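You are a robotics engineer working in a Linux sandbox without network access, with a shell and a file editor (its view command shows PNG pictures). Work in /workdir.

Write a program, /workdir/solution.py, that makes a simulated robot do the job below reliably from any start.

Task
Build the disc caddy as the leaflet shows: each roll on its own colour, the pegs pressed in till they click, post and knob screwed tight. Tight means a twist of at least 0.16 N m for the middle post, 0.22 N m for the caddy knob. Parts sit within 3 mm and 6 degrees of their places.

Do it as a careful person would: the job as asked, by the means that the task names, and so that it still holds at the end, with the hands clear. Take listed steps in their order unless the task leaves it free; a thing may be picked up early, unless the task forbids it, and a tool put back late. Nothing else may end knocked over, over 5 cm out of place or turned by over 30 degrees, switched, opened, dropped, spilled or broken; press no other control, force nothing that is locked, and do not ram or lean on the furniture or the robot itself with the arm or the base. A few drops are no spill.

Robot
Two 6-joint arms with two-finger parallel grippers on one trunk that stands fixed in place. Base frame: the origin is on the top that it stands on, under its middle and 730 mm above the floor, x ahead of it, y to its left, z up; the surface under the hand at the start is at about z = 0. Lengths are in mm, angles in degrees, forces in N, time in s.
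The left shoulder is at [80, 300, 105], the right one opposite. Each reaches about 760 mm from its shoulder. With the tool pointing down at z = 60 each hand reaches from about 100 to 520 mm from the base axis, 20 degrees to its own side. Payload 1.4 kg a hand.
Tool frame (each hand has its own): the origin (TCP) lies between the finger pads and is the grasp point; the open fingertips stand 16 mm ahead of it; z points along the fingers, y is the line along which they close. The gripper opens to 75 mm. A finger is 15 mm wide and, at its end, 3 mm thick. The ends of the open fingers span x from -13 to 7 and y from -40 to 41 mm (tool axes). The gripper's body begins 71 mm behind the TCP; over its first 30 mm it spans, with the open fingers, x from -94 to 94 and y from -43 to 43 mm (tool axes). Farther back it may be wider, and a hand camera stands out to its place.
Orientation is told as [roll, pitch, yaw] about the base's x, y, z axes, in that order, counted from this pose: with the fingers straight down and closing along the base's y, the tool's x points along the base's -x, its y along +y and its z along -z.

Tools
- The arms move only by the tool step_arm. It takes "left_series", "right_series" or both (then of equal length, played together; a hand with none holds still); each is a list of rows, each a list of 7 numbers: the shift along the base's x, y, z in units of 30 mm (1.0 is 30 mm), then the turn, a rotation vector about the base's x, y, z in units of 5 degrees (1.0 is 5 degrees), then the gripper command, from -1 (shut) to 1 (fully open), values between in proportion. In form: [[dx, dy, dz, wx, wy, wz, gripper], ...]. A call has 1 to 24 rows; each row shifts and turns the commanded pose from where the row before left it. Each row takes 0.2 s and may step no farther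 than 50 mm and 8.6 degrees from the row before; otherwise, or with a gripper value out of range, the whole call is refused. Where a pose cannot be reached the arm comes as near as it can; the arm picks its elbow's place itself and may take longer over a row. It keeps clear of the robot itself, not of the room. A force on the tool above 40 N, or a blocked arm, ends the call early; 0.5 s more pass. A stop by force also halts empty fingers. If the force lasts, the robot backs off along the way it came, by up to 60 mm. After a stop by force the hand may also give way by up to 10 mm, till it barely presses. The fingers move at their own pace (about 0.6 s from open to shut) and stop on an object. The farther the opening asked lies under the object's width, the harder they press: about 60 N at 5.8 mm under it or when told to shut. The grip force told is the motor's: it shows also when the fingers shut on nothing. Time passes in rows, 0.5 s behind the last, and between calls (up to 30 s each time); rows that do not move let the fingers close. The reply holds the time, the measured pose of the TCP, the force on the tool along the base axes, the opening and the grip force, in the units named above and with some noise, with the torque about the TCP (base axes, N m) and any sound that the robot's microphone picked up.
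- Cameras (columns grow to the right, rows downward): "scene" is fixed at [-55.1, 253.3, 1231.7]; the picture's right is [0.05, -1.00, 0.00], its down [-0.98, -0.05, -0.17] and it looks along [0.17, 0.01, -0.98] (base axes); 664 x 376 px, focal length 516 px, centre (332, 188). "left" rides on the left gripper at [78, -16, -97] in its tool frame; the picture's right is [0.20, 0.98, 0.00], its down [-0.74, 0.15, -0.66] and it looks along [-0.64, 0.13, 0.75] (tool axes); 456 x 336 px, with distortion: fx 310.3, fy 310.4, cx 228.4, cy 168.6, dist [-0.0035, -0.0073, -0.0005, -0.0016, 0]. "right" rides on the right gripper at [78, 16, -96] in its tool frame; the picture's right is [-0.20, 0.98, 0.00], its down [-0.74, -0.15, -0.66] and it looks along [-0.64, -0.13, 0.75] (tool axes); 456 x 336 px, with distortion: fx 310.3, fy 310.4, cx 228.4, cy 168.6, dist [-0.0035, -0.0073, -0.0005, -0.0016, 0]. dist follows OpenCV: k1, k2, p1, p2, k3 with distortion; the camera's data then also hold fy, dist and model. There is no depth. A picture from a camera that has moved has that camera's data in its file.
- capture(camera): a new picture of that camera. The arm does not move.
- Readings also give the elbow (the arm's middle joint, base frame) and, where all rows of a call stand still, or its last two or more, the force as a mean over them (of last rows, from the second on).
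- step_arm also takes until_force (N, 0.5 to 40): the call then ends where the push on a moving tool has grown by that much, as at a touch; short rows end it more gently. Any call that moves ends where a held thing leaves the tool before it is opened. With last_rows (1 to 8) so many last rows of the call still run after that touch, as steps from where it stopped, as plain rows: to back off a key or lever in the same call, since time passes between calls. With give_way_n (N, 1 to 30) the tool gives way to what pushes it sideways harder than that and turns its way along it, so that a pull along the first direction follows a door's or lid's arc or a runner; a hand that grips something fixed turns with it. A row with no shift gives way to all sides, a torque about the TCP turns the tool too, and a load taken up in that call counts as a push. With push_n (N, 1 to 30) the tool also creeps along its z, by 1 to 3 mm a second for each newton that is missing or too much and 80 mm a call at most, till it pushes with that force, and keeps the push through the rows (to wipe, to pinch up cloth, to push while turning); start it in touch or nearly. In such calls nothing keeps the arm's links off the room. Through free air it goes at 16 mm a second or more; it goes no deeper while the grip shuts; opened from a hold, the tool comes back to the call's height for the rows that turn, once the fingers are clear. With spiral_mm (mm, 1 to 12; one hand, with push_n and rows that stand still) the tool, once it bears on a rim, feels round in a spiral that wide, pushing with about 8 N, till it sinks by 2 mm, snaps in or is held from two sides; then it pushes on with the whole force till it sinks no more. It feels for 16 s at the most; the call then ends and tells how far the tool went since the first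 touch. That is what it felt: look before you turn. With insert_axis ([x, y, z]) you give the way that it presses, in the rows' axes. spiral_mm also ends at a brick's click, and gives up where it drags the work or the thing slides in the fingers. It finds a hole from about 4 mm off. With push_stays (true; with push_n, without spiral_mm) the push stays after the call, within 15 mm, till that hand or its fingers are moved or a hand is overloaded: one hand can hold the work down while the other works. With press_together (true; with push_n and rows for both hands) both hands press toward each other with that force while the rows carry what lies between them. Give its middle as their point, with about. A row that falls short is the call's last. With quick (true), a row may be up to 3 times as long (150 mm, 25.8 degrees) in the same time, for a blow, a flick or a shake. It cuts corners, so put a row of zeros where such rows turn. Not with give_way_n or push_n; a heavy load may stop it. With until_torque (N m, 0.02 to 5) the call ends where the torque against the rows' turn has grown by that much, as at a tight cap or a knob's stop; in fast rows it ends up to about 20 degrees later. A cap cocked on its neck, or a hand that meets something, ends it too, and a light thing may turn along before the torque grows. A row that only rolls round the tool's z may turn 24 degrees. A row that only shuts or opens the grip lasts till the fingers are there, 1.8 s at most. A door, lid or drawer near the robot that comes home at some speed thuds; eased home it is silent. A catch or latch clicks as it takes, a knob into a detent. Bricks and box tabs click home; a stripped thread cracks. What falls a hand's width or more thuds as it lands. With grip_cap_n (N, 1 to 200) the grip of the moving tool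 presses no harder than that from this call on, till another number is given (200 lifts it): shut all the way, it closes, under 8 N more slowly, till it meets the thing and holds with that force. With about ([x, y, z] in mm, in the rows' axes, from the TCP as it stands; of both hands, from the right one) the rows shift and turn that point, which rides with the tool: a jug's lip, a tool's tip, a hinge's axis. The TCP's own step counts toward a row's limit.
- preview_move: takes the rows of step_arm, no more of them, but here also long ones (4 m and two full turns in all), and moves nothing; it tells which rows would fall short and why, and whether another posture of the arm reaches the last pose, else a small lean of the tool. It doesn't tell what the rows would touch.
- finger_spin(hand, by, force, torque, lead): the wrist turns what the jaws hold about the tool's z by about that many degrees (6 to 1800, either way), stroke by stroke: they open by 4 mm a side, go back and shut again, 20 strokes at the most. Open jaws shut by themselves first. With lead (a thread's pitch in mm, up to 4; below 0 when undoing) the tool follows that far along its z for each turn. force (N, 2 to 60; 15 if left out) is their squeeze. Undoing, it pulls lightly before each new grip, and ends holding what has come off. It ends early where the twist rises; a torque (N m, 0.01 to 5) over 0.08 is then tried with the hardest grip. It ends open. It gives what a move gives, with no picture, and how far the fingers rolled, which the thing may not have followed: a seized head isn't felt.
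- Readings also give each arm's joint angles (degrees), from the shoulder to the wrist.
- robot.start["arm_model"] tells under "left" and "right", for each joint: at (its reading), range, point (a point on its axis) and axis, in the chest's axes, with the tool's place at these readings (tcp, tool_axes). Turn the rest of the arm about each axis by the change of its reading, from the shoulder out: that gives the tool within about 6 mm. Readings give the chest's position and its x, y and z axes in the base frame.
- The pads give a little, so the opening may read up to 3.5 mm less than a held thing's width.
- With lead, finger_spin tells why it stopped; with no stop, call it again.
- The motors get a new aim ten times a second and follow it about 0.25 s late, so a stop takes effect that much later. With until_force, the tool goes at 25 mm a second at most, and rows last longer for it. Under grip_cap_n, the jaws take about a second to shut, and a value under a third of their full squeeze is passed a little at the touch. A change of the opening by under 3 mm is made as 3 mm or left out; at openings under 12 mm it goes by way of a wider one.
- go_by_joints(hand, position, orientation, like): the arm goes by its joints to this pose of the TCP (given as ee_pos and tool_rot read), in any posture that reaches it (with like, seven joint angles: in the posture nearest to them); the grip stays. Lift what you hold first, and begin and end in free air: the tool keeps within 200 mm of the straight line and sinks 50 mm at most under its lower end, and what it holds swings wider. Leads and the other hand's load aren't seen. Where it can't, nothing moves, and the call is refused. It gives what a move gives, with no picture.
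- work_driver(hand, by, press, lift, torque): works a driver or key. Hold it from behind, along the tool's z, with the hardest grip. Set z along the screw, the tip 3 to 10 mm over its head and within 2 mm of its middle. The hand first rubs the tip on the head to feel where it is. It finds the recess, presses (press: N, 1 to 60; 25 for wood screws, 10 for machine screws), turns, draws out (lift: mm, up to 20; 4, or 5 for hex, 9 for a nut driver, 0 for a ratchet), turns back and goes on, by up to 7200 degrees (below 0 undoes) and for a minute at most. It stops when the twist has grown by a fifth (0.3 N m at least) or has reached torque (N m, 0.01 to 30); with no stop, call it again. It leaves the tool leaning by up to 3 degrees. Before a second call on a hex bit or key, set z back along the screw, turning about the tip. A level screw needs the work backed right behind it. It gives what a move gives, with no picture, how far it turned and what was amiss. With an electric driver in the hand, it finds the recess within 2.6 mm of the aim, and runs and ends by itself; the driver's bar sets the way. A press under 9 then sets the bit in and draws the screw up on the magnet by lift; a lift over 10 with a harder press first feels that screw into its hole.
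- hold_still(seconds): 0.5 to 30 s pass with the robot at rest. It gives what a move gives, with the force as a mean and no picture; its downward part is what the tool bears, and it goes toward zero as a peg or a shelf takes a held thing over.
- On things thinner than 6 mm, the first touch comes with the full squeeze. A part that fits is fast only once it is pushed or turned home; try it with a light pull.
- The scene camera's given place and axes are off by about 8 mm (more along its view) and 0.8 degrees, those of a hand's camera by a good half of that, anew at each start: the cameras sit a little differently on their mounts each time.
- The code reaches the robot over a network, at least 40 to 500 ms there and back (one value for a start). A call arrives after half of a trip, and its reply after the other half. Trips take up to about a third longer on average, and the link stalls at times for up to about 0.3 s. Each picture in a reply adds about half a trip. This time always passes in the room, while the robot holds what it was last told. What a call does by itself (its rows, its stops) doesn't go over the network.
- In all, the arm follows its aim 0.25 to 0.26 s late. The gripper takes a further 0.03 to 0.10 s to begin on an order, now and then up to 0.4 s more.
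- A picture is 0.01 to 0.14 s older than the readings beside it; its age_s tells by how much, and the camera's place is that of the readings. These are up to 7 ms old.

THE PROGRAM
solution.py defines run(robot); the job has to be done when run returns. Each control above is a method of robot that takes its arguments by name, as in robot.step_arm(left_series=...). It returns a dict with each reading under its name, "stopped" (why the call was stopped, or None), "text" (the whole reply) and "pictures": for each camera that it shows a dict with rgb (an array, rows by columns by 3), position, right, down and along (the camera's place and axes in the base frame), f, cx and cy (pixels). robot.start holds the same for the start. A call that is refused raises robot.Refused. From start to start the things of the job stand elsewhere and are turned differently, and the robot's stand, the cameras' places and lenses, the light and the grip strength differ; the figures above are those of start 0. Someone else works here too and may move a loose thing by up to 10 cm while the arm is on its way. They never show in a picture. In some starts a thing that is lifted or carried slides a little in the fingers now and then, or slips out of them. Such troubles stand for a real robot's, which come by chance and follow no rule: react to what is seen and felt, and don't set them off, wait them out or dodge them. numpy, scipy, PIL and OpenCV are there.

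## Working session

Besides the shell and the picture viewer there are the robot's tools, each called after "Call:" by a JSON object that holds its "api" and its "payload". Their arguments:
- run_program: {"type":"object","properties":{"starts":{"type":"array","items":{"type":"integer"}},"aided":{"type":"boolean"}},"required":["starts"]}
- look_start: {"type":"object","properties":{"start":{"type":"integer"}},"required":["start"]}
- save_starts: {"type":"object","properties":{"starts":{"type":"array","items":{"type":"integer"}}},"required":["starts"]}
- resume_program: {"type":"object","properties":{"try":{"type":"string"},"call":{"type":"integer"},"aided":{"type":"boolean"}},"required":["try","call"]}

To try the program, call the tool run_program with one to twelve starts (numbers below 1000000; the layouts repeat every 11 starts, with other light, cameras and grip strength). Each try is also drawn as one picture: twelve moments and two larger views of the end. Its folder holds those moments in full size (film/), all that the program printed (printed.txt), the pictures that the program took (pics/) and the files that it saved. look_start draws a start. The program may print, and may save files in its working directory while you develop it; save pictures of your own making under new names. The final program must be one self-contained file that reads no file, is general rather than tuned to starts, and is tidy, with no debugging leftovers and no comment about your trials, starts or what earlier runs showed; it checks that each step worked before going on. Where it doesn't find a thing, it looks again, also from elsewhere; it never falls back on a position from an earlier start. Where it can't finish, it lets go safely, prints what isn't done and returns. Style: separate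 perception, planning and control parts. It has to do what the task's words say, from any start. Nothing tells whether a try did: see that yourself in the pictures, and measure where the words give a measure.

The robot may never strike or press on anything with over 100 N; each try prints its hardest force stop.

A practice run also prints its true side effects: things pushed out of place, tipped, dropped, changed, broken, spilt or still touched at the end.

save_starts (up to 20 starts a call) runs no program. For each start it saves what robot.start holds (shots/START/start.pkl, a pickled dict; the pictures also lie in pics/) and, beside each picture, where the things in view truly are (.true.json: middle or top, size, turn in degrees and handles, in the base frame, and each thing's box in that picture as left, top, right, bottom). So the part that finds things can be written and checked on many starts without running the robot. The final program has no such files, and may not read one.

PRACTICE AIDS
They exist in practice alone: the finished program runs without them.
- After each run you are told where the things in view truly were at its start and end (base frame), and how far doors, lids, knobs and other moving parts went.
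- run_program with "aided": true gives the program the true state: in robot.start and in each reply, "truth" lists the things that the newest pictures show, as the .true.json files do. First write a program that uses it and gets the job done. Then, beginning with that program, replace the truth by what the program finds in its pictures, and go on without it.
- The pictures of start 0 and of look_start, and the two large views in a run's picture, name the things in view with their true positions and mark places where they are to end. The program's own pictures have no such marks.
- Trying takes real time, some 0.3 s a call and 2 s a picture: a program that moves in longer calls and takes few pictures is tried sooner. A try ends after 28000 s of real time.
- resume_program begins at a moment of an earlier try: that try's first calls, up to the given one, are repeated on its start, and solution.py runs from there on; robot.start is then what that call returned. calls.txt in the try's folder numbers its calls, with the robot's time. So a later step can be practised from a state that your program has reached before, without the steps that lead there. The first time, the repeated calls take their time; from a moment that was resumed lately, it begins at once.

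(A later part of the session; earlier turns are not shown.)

```bash
cd /workdir && cat src/25_search.py src/30_models.py src/33_room.py
```

```text
# ======================================================================================
# Perception: searching the table
# ======================================================================================

@dataclass
class Probe:
    """Pairs of points on the two sides of a thing's outline, and the tone expected on the inner side.

    Its x axis points to the camera, unless the thing's own heading is searched for."""
    inside: np.ndarray
    outside: np.ndarray
    tones: np.ndarray

    @staticmethod
    def of(pairs):
        return Probe(*(np.array(column, float) for column in zip(*pairs)))

    def lifted(self, height):
        return Probe(self.inside + height * UP, self.outside + height * UP, self.tones)

    def thinned(self, stride):
        return Probe(self.inside[::stride], self.outside[::stride], self.tones[::stride])


def side_pairs(radius, heights, tone, gap):
    front = math.sqrt(radius ** 2 - (radius - gap) ** 2)
    return [((front, side * (radius - gap), z), (0, side * (radius + gap), z), tone)
            for z in heights for side in (-1, 1)]


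def rim_pairs(radius, height, angles, tone, gap, centre=(0, 0, 0)):
    middle = np.add(centre, height * UP)
    return [(middle + polar(radius - gap, a), middle + polar(radius + gap, a), tone) for a in angles]


def seam_pairs(radius, inner, outer, tone):
    """Pairs above each other on the side of a cylinder that faces the camera."""
    return [(polar(radius, a) + inner * UP, polar(radius, a) + outer * UP, tone) for a in (-40, 0, 40)]


def table_spots(low, high, step):
    xs, ys = np.arange(low[0], high[0], step), np.arange(low[1], high[1], step)
    return np.stack(np.meshgrid(xs, ys, indexing="ij"), -1).reshape(-1, 2).astype(np.float32)


def probe_scores(views, probe, spots, headings=None):
    """How well a probe fits at each spot, from 0 to 1, over the views that show the spot."""
    spread = np.array([0.5, 0.1, 0.1]) + np.outer(abs(probe.tones[:, 2]), [0, 0.02, 0.2])
    total, weight = np.zeros(len(spots)), np.full(len(spots), 0.25)
    for view in views:
        feet = np.c_[spots, np.full(len(spots), probe.inside[:, 2].mean())]
        pixels, depth = view.project(feet), view.local(feet)[:, 2]
        near = np.flatnonzero((depth > 40) & (abs(pixels - view.centre) < view.centre + 40).all(1))
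        towards = view.eye[:2] - spots[near]
        angles = np.arctan2(towards[:, 1], towards[:, 0]) if headings is None else np.radians(headings[near])
        cos, sin = np.cos(angles)[:, None], np.sin(angles)[:, None]
        inner, outer = (view.project(np.stack([spots[near, :1] + cos * x - sin * y,
                                               spots[near, 1:] + sin * x + cos * y, z + 0 * cos], -1))
                        for x, y, z in (probe.inside.T, probe.outside.T))
        seen = view.shows(inner) & view.shows(outer)
        inner, outer = view.tones(inner), view.tones(outer)
        likeness = np.exp(-0.5 * (((inner - probe.tones) / spread) ** 2).sum(-1))
        step = 1 - np.exp(-(((inner - outer) / [0.2, 0.1, 0.12]) ** 2).sum(-1))
        sharpness = np.clip(view.focal[0] / depth[near], 0, 1) ** 2 if len(views) > 1 else 1.0
        total[near] += sharpness * (likeness * step * seen).mean(1)
        weight[near] += sharpness * seen.mean(1)
    return total / weight


def sifted_scores(views, probe, spots, share=0.05):
    """probe_scores for the spots that look best at a first glance, and 0 for the others."""
    glance = probe_scores(views, probe.thinned(5), spots)
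    best = np.argsort(-glance)[:max(int(share * len(spots)), 300)]
    scores = np.zeros(len(spots))
    scores[best] = probe_scores(views, probe, spots[best])
    return scores


def peaks(scores, spots, apart, count):
    """The indices of the best spots that lie apart."""
    scores, found = scores.copy(), []
    while len(found) < count and scores.max() > 0:
        found.append(int(scores.argmax()))
        scores[np.linalg.norm(spots - spots[found[-1]], axis=1) < apart] = 0
    return found


# ======================================================================================
# The shapes of the hand and of the kit (origin at the foot of a thing, z up)
# ======================================================================================

# The robot's camera mast, the arms' feet and their plates, as cylinders (x, y, radius, top)
ROBOT_CYLINDERS = [(0, 0, 58, 70), (0, 0, 42, 150), (-35, 0, 45, 280), (-100, 0, 60, 900),
                   (60, 300, 52, 105), (60, -300, 52, 105), *((60, y, 42, 8) for y in (-365, -235, 235, 365))]
UPPER_ARM_RADIUS = 38.0
WRIST_MOTOR = np.array(list(itertools.product((0, 50, 100), (-33, 33), (-33, 35))), float)
FULL_OPENING = 75.0
PAD = np.array([-1.0, 0.0, 10.0])
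# z, least x, greatest x, and the inner and outer face measured from half the opening
FINGER_LEVELS = [(16.2, -4.5, 6.4, 0.1, 2.9), (2.9, -16.6, 6.4, 0.1, 5.2), (-10.8, -29.3, 6.5, 1.0, 7.6),
                 (-28.0, -45.2, 6.6, 2.1, 14.7), (-39.0, -54.0, 7.0, 3.0, 19.5), (-50.0, -73.0, 7.0, 4.0, 24.5),
                 (-56.5, -94.0, 7.0, 4.5, 25.5), (-68.0, -94.0, 7.0, 4.5, 25.5)]
# The ranges of x, y and z of the gripper's body, its camera and the wrist
HAND_BOXES = [((-94, 7), (-43, 43), (-101, -62.5)), ((68, 102), (-32, 32), (-122, -88)),
              ((-75, -13), (-31, 31), (-140, -101)), ((-13, 30), (-14, 14), (-145, -122)),
              ((30, 68), (-22, 22), (-130, -108)), ((-76, -12), (-32, 32), (-195, -140))]


def finger_sections(opening):
    """The fingers as 2 x 2 x 2 arrays of corners, tips first."""
    return [np.array([[[(x, side * (opening / 2 + y), level[0]) for y in level[3:]] for x in level[1:3]]
                      for level in pair])
            for pair in zip(FINGER_LEVELS, FINGER_LEVELS[1:]) for side in (-1, 1)]


def hand_sections(opening, boxes=HAND_BOXES):
    boxes = [np.array(list(itertools.product(*box)), float).reshape(2, 2, 2, 3) for box in boxes]
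    return finger_sections(opening) + boxes


@functools.lru_cache
def hand_points(opening, spacing=20):
    """Points all over the surface of the hand."""
    points = []
    for corners in hand_sections(opening):
        sizes = [np.linalg.norm(np.diff(corners, axis=axis), axis=-1).max() for axis in range(3)]
        blends = [np.linspace([1, 0], [0, 1], int(size / spacing) + 2) for size in sizes]
        grid = np.einsum("ai,bj,ck,ijkd->abcd", *blends, corners)
        skin = np.ones(grid.shape[:3], bool)
        skin[1:-1, 1:-1, 1:-1] = False
        points.append(grid[skin])
    return np.vstack(points)


def finger_shape(opening):
    """The outline of the dark fingers' ends, without their outer rear corners, which are cut away."""
    ends = [corners.reshape(8, 3)[[0, 2, 3, 4, 6, 7]] for corners in finger_sections(opening)[:6]]
    spans = [(3.5, 99), (-10, 2.3), (-27, -11.5)]
    return Shape([Piece(end, tuple(unit([1, 0.9, 0.7])), spans[k // 2]) for k, end in enumerate(ends)])


COLOURS = {"green": (80, 140, 95), "blue": (80, 120, 180), "pink": (190, 135, 140),
           "white": (190, 195, 205), "yellow": (190, 170, 60)}
TONES = {"green": (4.8, -0.36, 0.11), "blue": (4.85, -0.29, -0.4), "pink": (4.95, 0.25, 0.13),
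         "white": (5.2, -0.03, -0.02), "yellow": (4.95, 0.1, 0.68),
         "walnut top": (4.1, 0.15, 0.19), "walnut side": (3.45, 0.29, 0.48),
         "brass top": (4.7, 0.19, 0.85), "brass side": (3.95, 0.38, 1.3), "bore": (3.2, 0.35, 0.7),
         "band": (3.95, 0.26, 0.53), "beech": (4.35, 0.22, 0.45), "under the lid": (4.65, 0.07, 0.15),
         "hole": (3.45, 0.28, 0.56)}

BASE_TOP, SOCKET_TOP, STUD_TOP = 22.0, 34.9, 36.0
THREAD_LEAD = 1.25
POCKETS = {colour: polar(57.8, 72 * k) for k, colour in enumerate(COLOURS)}
SOCKETS = [polar(88.0, 72 * k + side * 15.92) for k in range(5) for side in (-1, 1)]
RACK_HOLES = [np.array([40.0 * k, 24.0 * side, 8.0]) for k in range(-2, 3) for side in (-1, 1)]


def base_shape():
    pieces = [turned_piece([(105.25, 0), (105.25, 21.15)], contrast=unit([1, 0.8, 0.4]), span=(18, 99))]
    from_brass = unit([-0.7, -0.7, 0.5])
    pieces.append(turned_piece([(3.45, BASE_TOP), (3.45, STUD_TOP)], contrast=from_brass))
    for colour, centre in POCKETS.items():
        to_wood = unit(np.subtract((60, 45, 45), COLOURS[colour]))
        pieces.append(turned_piece([(28.25, 26.2), (28.25, 26.65)], centre, contrast=to_wood))
    for centre in SOCKETS:
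        pieces.append(turned_piece([(5.07, SOCKET_TOP)], centre, contrast=unit([1, 0.8, 0.1])))
        pieces.append(turned_piece([(6.75, BASE_TOP), (6.75, SOCKET_TOP)], centre, contrast=from_brass))
    sockets = [(x, y, 6.75, BASE_TOP, SOCKET_TOP) for x, y, _ in SOCKETS]
    return Shape(pieces, [(0, 0, 104, 0, 20.5), *sockets], [(0, 0, 106, 0, 27)])


def base_probe(filled):
    """The colours round the base: its pockets, or the tops of the rolls that stand in them."""
    return Probe.of([pair for colour, centre in POCKETS.items() for pair in rim_pairs(
        *((25, 70) if colour in filled else (28, 26)), range(0, 360, 45), TONES[colour], 7, centre)])


BASE_SHAPE = base_shape()
BASE_EDGE = Probe.of(rim_pairs(105, 21, range(0, 360, 12), TONES["walnut top"], 7))
RACK_SHAPE = Shape([Piece(np.array([(x, y, 18.0) for x in (-100.2, 100.2) for y in (-42.1, 42.1)]))],
                   [(x, 0, 42, 0, 17) for x in (-58, -20, 20, 58)])
HOLE_SHAPE = Shape([Piece(np.array([(x, y, 10.0) for x in (-4.5, 4.5) for y in (-4.5, 4.5)]), unit([1, 0.8, 0.5]))])
HOLE_PROBE = Probe.of(rim_pairs(5, 10, range(0, 360, 60), TONES["hole"], 4.5))


@dataclass(eq=False)
class Kind:
    """What a sort of part looks like, how it is taken, and how far above its seat it meets the caddy.

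    A part with a thread also has the height at which that catches, and the twist that makes it tight."""
    name: str
    shape: Shape
    probe: Probe
    grip_height: float
    grip_width: float
    squeeze: float
    pitches: tuple
    entry: float
    catch: float = 0.0
    tight: float = 0.0

    @property
    def height(self):
        return max(cylinder[4] for cylinder in self.shape.cylinders)


def roll_kind(colour):
    top, side = TONES[colour], np.subtract(TONES[colour], (0.6, 0, 0))
    shape = Shape([turned_piece([(25, 0), (25, 48)])] + [turned_piece([(25, z)]) for z in (17, 31, 48)],
                  [(0, 0, 25, 0, 48)])
    probe = Probe.of(side_pairs(25, (8, 39), side, 4) + rim_pairs(25, 48, range(60, 301, 30), top, 5)
                     + seam_pairs(25, 24, 39, TONES["band"]) + seam_pairs(25, 39, 24, side)
                     + seam_pairs(25, 9, 24, side))
    return Kind(colour + " roll", shape, probe, 39, 50, 20, (8, 0, 16, 24, 32, -8, 40, -16, -24), 13)


ROLLS = {colour: roll_kind(colour) for colour in COLOURS}
POST = Kind(
    "post",
    Shape([turned_piece([(13.8, 0.7), (13.8, 92.3)]), turned_piece([(13.8, 16.5)]),
           turned_piece([(4, 92), (4, 142.2), (2.8, 143.7)])],
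          [(0, 0, 13.8, 0, 92), (0, 0, 4, 92, 143)]),
    Probe.of(side_pairs(14, range(22, 90, 12), TONES["walnut side"], 4) + side_pairs(14, (7,), TONES["brass side"], 4)
             + seam_pairs(14, 7, 22, TONES["brass side"]) + seam_pairs(14, 22, 7, TONES["walnut side"])
             + side_pairs(4, (108, 124), TONES["brass side"], 4)),
    76, 28, 200, (0, 8, 16, 24, 32), 14, 6, 0.16)
PEG = Kind(
    "peg",
    Shape([turned_piece([(6, 10)] + [(6 * math.cos(a), 75 + 6 * math.sin(a)) for a in np.linspace(0, 1.5, 6)])],
          [(0, 0, 4.8, 0, 10), (0, 0, 6, 10, 76), (0, 0, 3, 76, 80)]),
    Probe.of(side_pairs(6, range(18, 76, 8), TONES["beech"], 2.5)
             + [((0, y, 78), (-5, 2 * y, 84), TONES["beech"]) for y in (-2, 0, 2)]),
    62, 12, 200, (0, 8, 16, 24, 32), 10)
LID = Kind(
    "lid",
    Shape([turned_piece([(103.1, 0), (103.1, 4)]), turned_piece([(19.7, 4.3), (19.7, 25.9)]),
           turned_piece([(19.7, 25.9)]), turned_piece([(4.5, 26)])], [(0, 0, 19.7, 4.3, 26)], [(0, 0, 104, 0, 4)]),
    Probe.of(rim_pairs(104, 4, range(0, 360, 24), TONES["under the lid"], 7)
             + rim_pairs(20, 26, range(90, 271, 30), TONES["beech"], 5)
             + [(polar(30, a) + 4 * UP, polar(20, a) + 15 * UP, TONES["under the lid"]) for a in range(-60, 61, 20)]),
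    16, 40, 200, (20, 24, 16, 28, 34, 8, 0), 52)
COLLAR = Kind(
    "collar",
    Shape([turned_piece([(12.6, 0), (12.6, 15.8)]), turned_piece([(5.2, 16)])], [(0, 0, 12.6, 0, 16)]),
    Probe.of(side_pairs(13, (4, 10), TONES["brass side"], 3) + rim_pairs(13, 16, range(90, 271, 45), TONES["brass top"], 4)
             + [(polar(13, a) + 6 * UP, polar(19, a), TONES["brass side"]) for a in (-40, 0, 40)]
             + [((0, 0, 16), (0, y, 16), TONES["bore"]) for y in (-9, 9)]),
    12, 25, 200, (20, 24, 16, 28, 34, 8, 0), 26)
KNOB = Kind(
    "knob",
    Shape([turned_piece([(12.2, 0), (12.2, 14)]),
           turned_piece([(14.6, 14), (17.7, 18), (18, 23), (17.4, 31.2), (12.5, 35.2), (5, 37)])],
          [(0, 0, 12.2, 0, 14), (0, 0, 14.6, 14, 34), (0, 0, 17.4, 18, 31), (0, 0, 8, 30, 36)]),
    Probe.of(side_pairs(18, (20, 26), TONES["walnut side"], 4) + side_pairs(12, (3,), TONES["walnut side"], 4)
             + [(polar(9, a) + 35 * UP, polar(24, a) + 32 * UP, TONES["walnut top"]) for a in range(100, 261, 40)]
             + [(polar(12, a) + 5 * UP, polar(19, a), TONES["walnut side"]) for a in (-40, 0, 40)]),
    25, 36, 200, (20, 24, 16, 28, 34, 8, 0), 12, 8, 0.22)


# ======================================================================================
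# Perception: the walls beside the table and the leaflets behind the kit
# ======================================================================================

TABLE_LOW, TABLE_HIGH = (-40.0, -620.0), (620.0, 900.0)
WALL_BEYOND_TABLE, OVERVIEW_DOUBT = 15.0, 25.0
LEAFLET_LEAN, LEAFLET_TOP = 0.55, 290.0


def ground_map(view, xs, ys):
    """For a grid on the table: where the view shows it, where it shows wood, and where paper."""
    points = np.stack(np.broadcast_arrays(xs[:, None], ys[None], 0.0), -1)
    pixels = view.project(points)
    seen = view.shows(pixels) & (view.local(points)[..., 2] > 40)
    light, _, yellow = np.moveaxis(view.tones(pixels), -1, 0)
    return np.array([seen, seen & (yellow > 0.26), seen & (yellow < 0.26) & (light > 4.3)])


class Room:
    """What the arms have to keep off, apart from the things on the table."""

    def __init__(self, overview):
        self.left, self.right = (sign * (self.wall_distance(overview, sign) - OVERVIEW_DOUBT) for sign in (1, -1))
        self.ys = np.arange(TABLE_LOW[1], TABLE_HIGH[1], 5.0)
        self.leaflet_foot = np.full(len(self.ys), 2000.0)

    @staticmethod
    def wall_distance(overview, sign):
        """Where the table ends on one side. A wall may stand there."""
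        distances = np.arange(380.0, 1100.0, 5.0)
        seen, wood, _ = ground_map(overview, np.arange(-40.0, 600.0, 8.0), sign * distances).sum(1)
        table = np.flatnonzero(wood >= 6)
        if len(table) == 0 or seen[table[-1] + 1:table[-1] + 17].sum() < 500:
            return 2000.0
        return distances[table[-1]] + WALL_BEYOND_TABLE

    def refine_walls(self, views):
        """Measure the walls again in closer views, where these show them."""
        def refined(wall):
            ys = wall + np.sign(wall) * np.arange(-60, 70, 4.0)
            seen, wood, _ = sum(ground_map(view, np.arange(-20.0, 500.0, 8.0), ys).astype(int) for view in views).sum(1)
            table = np.flatnonzero(wood > 0.5 * seen)
            if len(table) == 0 or seen[table[-1] + 1:table[-1] + 4].sum() < 90:
                return wall
            return ys[table[-1]] + np.sign(wall) * WALL_BEYOND_TABLE

        self.left, self.right = refined(self.left), refined(self.right)

    def add_leaflets(self, views, cylinders):
        """Note where the table gives way to large sheets that are none of the known things."""
        xs = np.arange(250.0, 720.0, 5.0)
        seen, wood, paper = sum(ground_map(view, xs, self.ys).astype(int) for view in views)
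        sheet = (paper > 0) & (wood < 0.4 * seen) & (self.ys < self.left - 30) & (self.ys > self.right + 30)
        for x, y, radius, _ in cylinders:
            sheet &= np.hypot(xs[:, None] - x, self.ys - y) > radius + 6
        sheet = cv2.morphologyEx(cv2.medianBlur(sheet.astype(np.uint8), 7), cv2.MORPH_OPEN, np.ones((5, 21)))
        foot = np.where(sheet.any(0), xs[sheet.argmax(0)], 2000.0)
        foot = cv2.erode(foot[None], np.ones((1, 9)))[0]
        self.leaflet_foot = np.minimum(self.leaflet_foot, foot)

    def clearance(self, points):
        x, y, z = points.T
        ahead = np.interp(y, self.ys, self.leaflet_foot) + LEAFLET_LEAN * z - x
        leaflet = np.maximum(ahead / math.hypot(1, LEAFLET_LEAN), z - LEAFLET_TOP)
        return float(min(leaflet.min(), self.left - y.max(), y.min() - self.right))
```

```bash
cd /workdir && cat src/35_world.py src/60_control.py
```

```text
# ======================================================================================
# Perception: what stands where
# ======================================================================================

FOUND = 0.3


@dataclass(eq=False)
class Thing:
    shape: Shape
    pose: np.ndarray = None

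    @property
    def position(self):
        return self.pose[:3, 3]

    @property
    def cylinders(self):
        """Upright cylinders (x, y, radius, top) round the thing."""
        x, y, radius, _, top = self.shape.bulk.T
        tops = carry(self.pose, np.c_[x, y, top])
        return np.c_[tops[:, :2], radius, tops[:, 2]]


@dataclass(eq=False)
class Part(Thing):
    """A part of the kit, with its place on the base. A peg also has its place in the rack."""
    kind: Kind = None
    seat: np.ndarray = None
    hole: np.ndarray = None
    threaded: bool = False
    mounted: bool = False
    last_seen: np.ndarray = None

    @staticmethod
    def of(kind, seat, hole=None):
        return Part(kind.shape, None, kind, np.array(seat, float), hole)


def standing(spot, yaw=0.0):
    return pose_of((spot[0], spot[1], 0), rot_z(yaw))


def levelled(pose):
    return standing(pose[:3, 3], heading(pose[:3, 0]))


def spots_round(point, reach, step=2.5):
    return table_spots(point[:2] - reach, point[:2] + reach + 1, step)


def find_mount(view, mount, opening):
    """Where the camera sits on the hand, from the fingers' outline in its picture."""
    shape, view = finger_shape(opening), view.seen_from(mount)
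    starts = [pose_of(mount[:3, :2] @ shift) for shift in itertools.product((0, -7, 7), repeat=2)]
    fit = max((fit_pose(view, shape, np.eye(4), [6, 6, 6, 0.02, 0.02, 0.02], reaches=(16, 12, 8, 5, 3, 2, 2),
                        start=start) for start in starts), key=lambda fit: fit.support)
    return shifted(mount, -fit.pose[:3, 3])


def search_base(views, filled=(), spots=None):
    """The likeliest level pose of the base, and its score."""
    spots = table_spots(TABLE_LOW, TABLE_HIGH, 5) if spots is None else spots
    centres = spots[np.argsort(-sifted_scores(views, BASE_EDGE, spots))[:250]]
    headings = np.arange(0, 360, 6.0)
    centres, headings = np.repeat(centres, len(headings), 0), np.tile(headings, len(centres))
    scores = probe_scores(views, base_probe(filled), centres, headings)
    return standing(centres[scores.argmax()], headings[scores.argmax()]), float(scores.max())


def search_rack(views, filled, free):
    """The likeliest pose of the rack, given which of its holes have pegs in them, and its score."""
    spots = table_spots(TABLE_LOW, TABLE_HIGH, 2.5)
    rows = len(np.unique(spots[:, 0]))
    maps, best = [], (None, 0.0)
    for probe in (HOLE_PROBE, PEG.probe):
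        scores = sifted_scores(views, probe.lifted(RACK_HOLES[0][2]), spots) * free(spots)
        maps.append(np.pad(cv2.dilate(scores.reshape(rows, -1).astype(np.float32), np.ones((2, 2))), 40))
    for yaw in range(0, 360, 2):
        corners = np.round(np.array(RACK_HOLES) @ rot_z(yaw).T / 2.5).astype(int) + 40
        total = np.mean([maps[full][i:i + rows, j:j + len(spots) // rows] for full, (i, j, _) in zip(filled, corners)], 0)
        if total.max() > best[1]:
            best = standing(spots[total.argmax()] - 1.25, yaw), float(total.max())
    return best


class World:
    """The kit as last seen. A part that is in the hand, or has not been found, has no pose."""

    def __init__(self, overview):
        self.room = Room(overview)
        self.base, self.rack = Thing(BASE_SHAPE), Thing(RACK_SHAPE)
        self.post = Part.of(POST, BASE_TOP * UP)
        self.rolls = {colour: Part.of(ROLLS[colour], POCKETS[colour] + BASE_TOP * UP) for colour in COLOURS}
        self.pegs = [Part.of(PEG, socket + (SOCKET_TOP - 10.5) * UP, hole) for socket, hole in zip(SOCKETS, RACK_HOLES)]
        self.lid, self.collar, self.knob = Part.of(LID, 114 * UP), Part.of(COLLAR, 140 * UP), Part.of(KNOB, 156 * UP)
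        self.footprints, self.setbacks, self.base_in_doubt = [], [], False

    @property
    def parts(self):
        return [*self.rolls.values(), self.post, self.lid, self.collar, self.knob, *self.pegs]

    @property
    def steps(self):
        """The parts of each step, in the leaflet's order."""
        return [[self.post], list(self.rolls.values()), self.pegs, [self.lid], [self.collar], [self.knob]]

    @property
    def filled(self):
        return [colour for colour, roll in self.rolls.items() if roll.mounted]

    @property
    def caddy_shape(self):
        return BASE_SHAPE.joined((part.shape, part.seat) for part in self.parts if part.mounted)

    def things(self, *but):
        return [thing for thing in (self.base, self.rack, *self.parts) if thing.pose is not None and thing not in but]

    def cylinders(self, *but):
        return np.vstack([np.zeros((0, 4))] + [thing.cylinders for thing in self.things(*but)])

    def free(self, spots, *but):
        """Which spots of the table are not taken by a known thing or by the robot."""
        free = np.ones(len(spots), bool)
        for x, y, radius, _ in [*self.cylinders(*but), *ROBOT_CYLINDERS]:
            free &= np.hypot(spots[:, 0] - x, spots[:, 1] - y) > radius + 4
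        return free

    def kit_area(self, step):
        """Spots of the table that lie between places where things of the kit have stood."""
        hull = cv2.convexHull(np.array(self.footprints, np.float32))
        spots = table_spots(TABLE_LOW, TABLE_HIGH, step)
        return spots[[cv2.pointPolygonTest(hull, spot.tolist(), False) >= 0 for spot in spots]]

    def set_base(self, pose):
        self.base.pose = levelled(pose)
        for part in self.parts:
            if part.mounted:
                part.pose = self.base.pose @ pose_of(part.seat)

    def set_mounted(self, part):
        part.mounted, part.pose = True, self.base.pose @ pose_of(part.seat)

    def take_up(self, part):
        part.pose = part.hole = None

    def lose(self, part):
        """Forget where a part is, and with a peg in the rack also the rack and its other pegs."""
        lost = [part] if part.hole is None else [peg for peg in self.pegs if peg.hole is not None]
        for thing in lost:
            thing.last_seen, thing.pose = (part if part.hole is None else self.rack).position, None
        if part.hole is not None:
            self.rack.pose = None

    def set_rack(self, pose):
        self.rack.pose = levelled(pose)
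        for peg in self.pegs:
            if peg.hole is not None:
                peg.pose = self.rack.pose @ pose_of(peg.hole)

    def search(self, views, part, spots=None):
        """Search the table for a loose part. Gives whether it was found."""
        spots = table_spots(TABLE_LOW, TABLE_HIGH, 2.5) if spots is None else spots
        spots = spots[self.free(spots, part)]
        scores = sifted_scores(views, part.kind.probe, spots)
        note("search", part.kind.name, [(*spots[k].round().tolist(), round(float(scores[k]), 2)) for k in peaks(scores, spots, 30, 2)])  # DEV
        if len(spots) == 0 or scores.max() < FOUND:
            return False
        part.pose = standing(spots[scores.argmax()])
        return True

    def search_pegs(self, views):
        """Search the table for the rack with the pegs that are still in it."""
        pegs = [peg for peg in self.pegs if peg.hole is not None]
        pose, score = search_rack(views, [peg in pegs for peg in self.pegs],
                                  lambda spots: self.free(spots, self.rack, *pegs))
        note("rack", pose[:3, 3], heading(pose[:3, 0]), score)  # DEV
        if score > 0.8 * FOUND:
            self.set_rack(pose)
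        return score > 0.8 * FOUND

    def search_again(self, views, part, near=None):
        if part.hole is not None:
            return self.search_pegs(views)
        return self.search(views, part, None if near is None else spots_round(near, 160))

    def search_base_again(self, views):
        """Search for the base round where it was. Gives whether it was found."""
        pose, _ = search_base(views, self.filled, spots_round(self.base.position, 130, 5))
        fits = [fit_pose(view, self.caddy_shape, pose, [10, 10, 1.5, 0.4, 0.4, 5], reaches=(14, 10, 6, 4, 3, 2, 2),
                         start=start) for view in views for start in (pose, self.base.pose)]
        fit = max(fits, key=lambda fit: fit.count * fit.support)
        note("base again", difference(fit.pose, self.base.pose), fit.support, fit.count)  # DEV
        if fit.support > 0.5:
            self.set_base(fit.pose)
            self.base_in_doubt = False
        return fit.support > 0.5

    def sight_base(self, view):
        """The base's pose in the axes of a camera whose own pose is only roughly known, or None."""
        pose, score = search_base([view], self.filled)
        fit = fit_pose(view, self.caddy_shape, pose, [30, 30, 30, 6, 6, 6], reaches=(20, 14, 10, 6, 4, 3, 2, 2))
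        return inverse(view.pose) @ fit.pose if score > 0.2 and fit.support > 0.6 else None

    def find_cast(self, views):
        """A camera's colour cast, from the pockets or the rolls in them."""
        casts = []
        for view, (colour, roll) in itertools.product(views, self.rolls.items()):
            top = roll.seat + roll.mounted * roll.kind.height * UP
            pixels = view.project(carry(self.base.pose, [top + polar(12, angle) for angle in range(0, 360, 45)]))
            casts += list(view.tones(pixels[view.shows(pixels)]) + view.cast - TONES[colour])
        return np.median(casts, axis=0)

    def take_in(self, views):
        """Search a survey for all that has not been found yet."""
        for part in self.parts:
            if part.pose is None and part.hole is None:
                self.search(views, part)
        if self.rack.pose is None:
            self.search_pegs(views)
        self.room.refine_walls(views)
        self.room.add_leaflets(views, self.cylinders())
        note("walls", self.room.left, self.room.right)  # DEV
        self.footprints += [thing.position[:2] for thing in self.things()]

    def locate(self, view, part, reach=10.0):
        """Measure a loose part that is expected within reach of where it was. Gives its pose in this picture, or None."""
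        if part.hole is not None:
            return self.locate_in_rack(view, part)
        spots, height = spots_round(part.position, reach), part.position[2]
        scores = probe_scores([view], part.kind.probe.lifted(height), spots)
        guess = raised(standing(spots[scores.argmax()]), height)
        fits = [fit_pose(view, part.shape, part.pose, [reach, reach, 1.2, 0.3, 0.3, 0.01], self.things(part),
                         (8, 5, 3, 2, 2), start=start) for start in (part.pose, guess)]
        fit = max(fits, key=lambda fit: fit.count)
        note("locate", part.kind.name, fit.pose[:3, 3] - part.position, round(fit.support, 2), fit.count, round(scores.max(), 2))  # DEV
        if fit.support < 0.45 or fit.count < 20:
            return None
        part.pose = raised(standing(fit.pose[:3, 3]), height)
        return fit.pose

    def locate_in_rack(self, view, part):
        """Measure the rack with its pegs and its empty holes, and then one peg."""
        pegs = [peg for peg in self.pegs if peg.hole is not None]
        shape = RACK_SHAPE.joined((PEG.shape if peg in pegs else HOLE_SHAPE, hole) for peg, hole in zip(self.pegs, RACK_HOLES))
        fit = fit_pose(view, shape, self.rack.pose, [8, 8, 1.5, 0.4, 0.4, 4], self.things(self.rack, *pegs),
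                       (10, 7, 5, 3, 2, 2))
        note("rack", difference(fit.pose, self.rack.pose), round(fit.support, 2), fit.count)  # DEV
        if fit.support < 0.5:
            return None
        self.set_rack(fit.pose)
        expected = fit.pose @ pose_of(part.hole)
        fit = fit_pose(view, part.shape, expected, [0.6, 0.6, 0.2, 0.3, 0.3, 0.01], self.things(part), (4, 3, 2, 2))
        note("in rack", difference(fit.pose, expected), round(fit.support, 2), fit.count)  # DEV
        return fit.pose if fit.support > 0.45 else expected

    def locate_base(self, view, load=None):
        """Measure the base with what is on it. Gives its pose as this picture has it, or None."""
        mounted = [part for part in self.parts if part.mounted]
        others = self.things(self.base, *mounted) + ([] if load is None else [load])
        fit = fit_pose(view, self.caddy_shape, self.base.pose, [4, 4, 1.5, 0.4, 0.4, 3], others, (8, 5, 3, 2, 2))
        note("base", difference(fit.pose, self.base.pose), round(fit.support, 2), fit.count)  # DEV
        if fit.support < 0.5 or fit.count < 60:
            return None
        self.set_base(fit.pose)
        return fit.pose

    def locate_seated(self, view, part, gap):
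        """Measure a part that is about gap above its seat. Gives its pose and its offset from the seat, or None."""
        expected = self.base.pose @ pose_of(part.seat + gap * UP)
        part.pose = None
        base = self.locate_base(view, Thing(part.shape, expected))
        if base is None:
            part.pose = expected
            return None
        seat = base @ pose_of(part.seat)
        fit = max((fit_pose(view, part.shape, raised(seat, gap), [0.8, 0.8, 5, 1, 1, 0.01], self.things(),
                            start=raised(seat, gap + rise)) for rise in (-3, 0, 3, 6)), key=lambda fit: fit.count)
        offset = difference(inverse(seat) @ fit.pose, np.eye(4))
        note("seated", part.kind.name, offset, round(fit.support, 2), fit.count)  # DEV
        part.pose = self.base.pose @ pose_of(part.seat + offset[:3])
        return (fit.pose, offset) if fit.support > 0.55 else None

    def locate_held(self, view, tool, part, held):
        """Measure a part's pose in the tool's axes, or None. It can slide and tip between the pads."""
        pose, pads = tool @ held, tool @ pose_of(PAD)
        fit = fit_pose(view, part.shape, pose, [1.0, 0.3, 2.0, 0.3, 0.5, 0.1], self.things(), (8, 5, 3, 2, 2), pads)
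        starts = [raised(swung(pose, pads[:3, 3], turn(tip * tool[:3, 1])), -slide)
                  for slide in (0, 4, 8, 13) for tip in (0, -8, 8)]
        slid = max((fit_pose(view, part.shape, pose, [4, 0.3, 8, 0.3, 5, 0.1], self.things(), (8, 5, 3, 2, 2), pads, start)
                    for start in starts), key=lambda fit: fit.count * fit.support)
        note("held", part.kind.name, *(x for f in (fit, slid) for x in (difference(inverse(tool) @ f.pose, held), round(f.support, 2), f.count)))  # DEV
        if slid.support > fit.support + 0.2 and slid.count > fit.count:
            fit = slid
        return inverse(tool) @ fit.pose if fit.support > 0.45 else None

    def search_held(self, view, tool, part, held):
        """The likeliest pose in the tool's axes of a part that may have slid or swung far between the pads."""
        pads = tool @ pose_of(PAD)
        if fit_pose(view, part.shape, tool @ held, [1, 0.3, 2, 0.3, 0.5, 0.1], self.things(), frame=pads).support > 0.7:
            return held
        slides = np.arange(-12, part.kind.height - part.kind.grip_height, 6)
        starts = [swung(tool @ held @ pose_of(-slide * UP), pads[:3, 3], turn(tip * tool[:3, 1]))
                  for slide in slides for tip in (0, -10, 10, -22, 22, -35, 35, -50, 50, -70, 70, -90, 90)]
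        fit = max((fit_pose(view, part.shape, start, [4, 0.3, 4, 0.3, 5, 0.1], self.things(), (8, 5, 3, 2, 2), pads)
                   for start in starts), key=lambda fit: fit.count * fit.support ** 2)
        note("held search", part.kind.name, difference(inverse(tool) @ fit.pose, held), round(fit.support, 2), fit.count)  # DEV
        return inverse(tool) @ fit.pose if fit.support > 0.6 else held


# ======================================================================================
# Control
# ======================================================================================

class Trouble(Exception):
    """A step did not go as planned."""


class Arm:
    """One arm, moved in terms of where its tool truly is."""

    FRICTION_BAND = np.array([0.22, 0.33, 0.28, 0.28, 0.24, 0.3])
    STIFFNESS = np.radians([80, 80, 80, 10, 10, 10])

    def __init__(self, robot, side):
        self.robot, self.side, self.reading = robot, side, robot.start
        self.chain = Chain(side)
        first = View(robot.start["pictures"][side])
        self.model = ArmModel(self.chain, find_mount(first, inverse(self.read_pose) @ first.pose, self.opening))
        self.lens = self.masked(first, 0.0)
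        self.calibrated = self.clicked = False
        self.cast = np.zeros(3)
        self.jaw = 1.0
        self.lead = np.zeros(6)
        self.command = self.read_pose

    def read(self, name):
        return np.array(self.reading[f"{self.side}_{name}"], float)

    @property
    def read_pose(self):
        rotation = Rotation.from_euler("xyz", self.read("tool_rot"), degrees=True).as_matrix()
        return pose_of(self.read("ee_pos"), rotation @ TOOL_DOWN)

    @property
    def angles(self):
        return self.chain.inverse(self.read_pose)

    @property
    def tool(self):
        return self.model.tool(self.angles)

    @property
    def opening(self):
        return float(self.read("opening"))

    @property
    def hindered(self):
        """Whether the last call was cut short, or a link touched something."""
        return bool(self.reading["stopped"]) or "leant on" in self.reading["text"]

    @property
    def strain(self):
        """How far the commanded pose lies beyond the measured one."""
        return difference(self.command, self.read_pose)

    def masked(self, view, opening):
        view = view.seen_from(self.model.mount)
        view.hide(corners.reshape(8, 3) for corners in hand_sections(opening, HAND_BOXES[:1]))
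        return view

    def look(self):
        view = self.masked(View(self.robot.capture(camera=self.side)["pictures"][self.side]), self.opening)
        view.angles, view.cast = self.angles, self.cast
        view.pose = self.model.camera(view.angles)
        return view

    def revise(self, views):
        """Bring earlier views up to date with the model."""
        for view in views:
            view.pose, view.cast = self.model.camera(view.angles), self.cast
        return views

    def send(self, steps, **options):
        """Play steps (shift in mm, turn in degrees). Gives the reason for an early end, or None."""
        for first in range(0, len(steps), 24):
            batch = np.array(steps[first:first + 24], float)
            rows = [[*row, self.jaw] for row in (batch / [30, 30, 30, 5, 5, 5]).tolist()]
            self.reading = self.robot.step_arm(**{f"{self.side}_series": rows}, **options)
            self.clicked |= any(sound in str(self.reading.get("heard")) for sound in ("snap", "click"))
            rebased = self.reading["stopped"] or "out of reach" in self.reading["text"]
            self.command = self.read_pose if rebased else functools.reduce(nudged, batch, self.command)
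            if self.reading["stopped"]:
                break
        return self.reading["stopped"]

    def follow(self, path, pace=40.0, rest=0, **options):
        """Go through joint readings at up to pace mm a row, each joint's aim leading by its friction band."""
        if any(q is None for q in path):
            raise Trouble("a pose is out of reach")
        path = np.array([self.angles, *path])
        aims, lead = [path[0] + self.lead], self.lead
        for before, after in zip(path, path[1:]):
            lead = np.clip(lead + 0.7 * (after - before), -self.FRICTION_BAND, self.FRICTION_BAND)
            aims.append(after + lead)
        poses = [self.chain.forward(q) for q in aims]
        steps = [difference(after, before) for before, after in zip(poses, poses[1:])]
        run = np.cumsum([0] + [max(length(step[:3]) / pace, length(step[3:]) / min(pace / 2, 8)) + 1e-6
                               for step in steps])
        for count in itertools.count(1):
            speeds = np.minimum(1, np.minimum(np.arange(1, count + 1) / 2, np.arange(count, 0, -1) / 2.5))
            if speeds.sum() >= run[-1]:
                break
        stops = np.r_[0, np.cumsum(speeds)] * run[-1] / speeds.sum()
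        poses = [self.chain.forward(q) for q in np.array([np.interp(stops, run, q) for q in np.array(aims).T]).T]
        steps = [difference(after, before) for before, after in zip(poses, poses[1:])]
        stopped = self.send(steps + [np.zeros(6)] * rest, **options)
        self.lead = np.clip(aims[-1] - self.angles, -self.FRICTION_BAND, self.FRICTION_BAND)
        return stopped

    def glide(self, goal, pace=25.0, **options):
        """Go straight to a pose."""
        return self.follow(straight_path(self.model, self.tool, goal), pace, **options)

    def settle(self, goal, point=(0, 0, 0), tolerance=0.6, tries=8):
        """Correct the pose until a point of the tool is within tolerance across. Gives what is left."""
        for attempt in range(tries + 1):
            miss = carry(goal, point) - carry(self.tool, point)
            turned = length(difference(goal, self.tool)[3:])
            note('  settle', miss, round(turned, 2))  # DEV
            if attempt == tries or length(miss[:2]) < tolerance and abs(miss[2]) < tolerance + 0.7 and turned < 0.8:
                return length(miss[:2])
            if self.glide(goal) or attempt > 0 and self.read("ft_force")[2] > 16 and miss[2] < -3:
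                raise Trouble("the hand is held back")

    def press(self, point, forces):
        """Push straight down at a point of the tool, harder and harder, until a click is heard or the tool gives way.

        Each joint's aim leads by as much as it yields under that force, so the tool keeps its place and its lean."""
        q = self.angles
        start, points, axes = self.chain.frames(q)
        yields = (np.cross(carry(start, point) - points, -UP / 1000) * axes).sum(1) / self.STIFFNESS
        aims = [self.chain.forward(q + force * yields) for force in (0, *forces)]
        for before, after in zip(aims, aims[1:]):
            stopped = self.send([difference(after, before) / 2] * 2 + [np.zeros(6)])
            moved = difference(self.read_pose, start)
            note("press", moved, self.read("ft_force"), self.clicked)  # DEV
            if self.clicked or stopped or length(moved[:2]) > 5 or moved[2] < -14:
                break

    def ease(self, slack):
        """Take back a push: go back to the strain that the arm had in free air."""
        step = slack - self.strain
        count = int(max(length(step[:3]) / 10, length(step[3:]) / 4)) + 1
        self.send([step / count] * count)

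    def travel(self, legs):
        if legs is None:
            raise Trouble("no clear way to a pose")
        for leg in filter(None, legs):
            if leg[-1] is not None and abs(leg[-1] - self.angles).max() < 0.7:
                continue
            stopped = self.follow(leg, rest=1)
            if stopped or length(difference(self.model.tool(leg[-1]), self.tool)[:3]) > 25:
                raise Trouble(f"stopped on the way: {stopped or 'out of reach'}")

    def holds_something(self):
        """Shut the jaws, and tell whether anything is between them."""
        self.jaw = -1.0
        self.send([np.zeros(6)] * 8)
        return self.opening > 4

    def set_jaws(self, opening, **options):
        self.jaw = float(np.clip(2 * opening / FULL_OPENING - 1, -1, 1))
        self.send([np.zeros(6)], **options)
```

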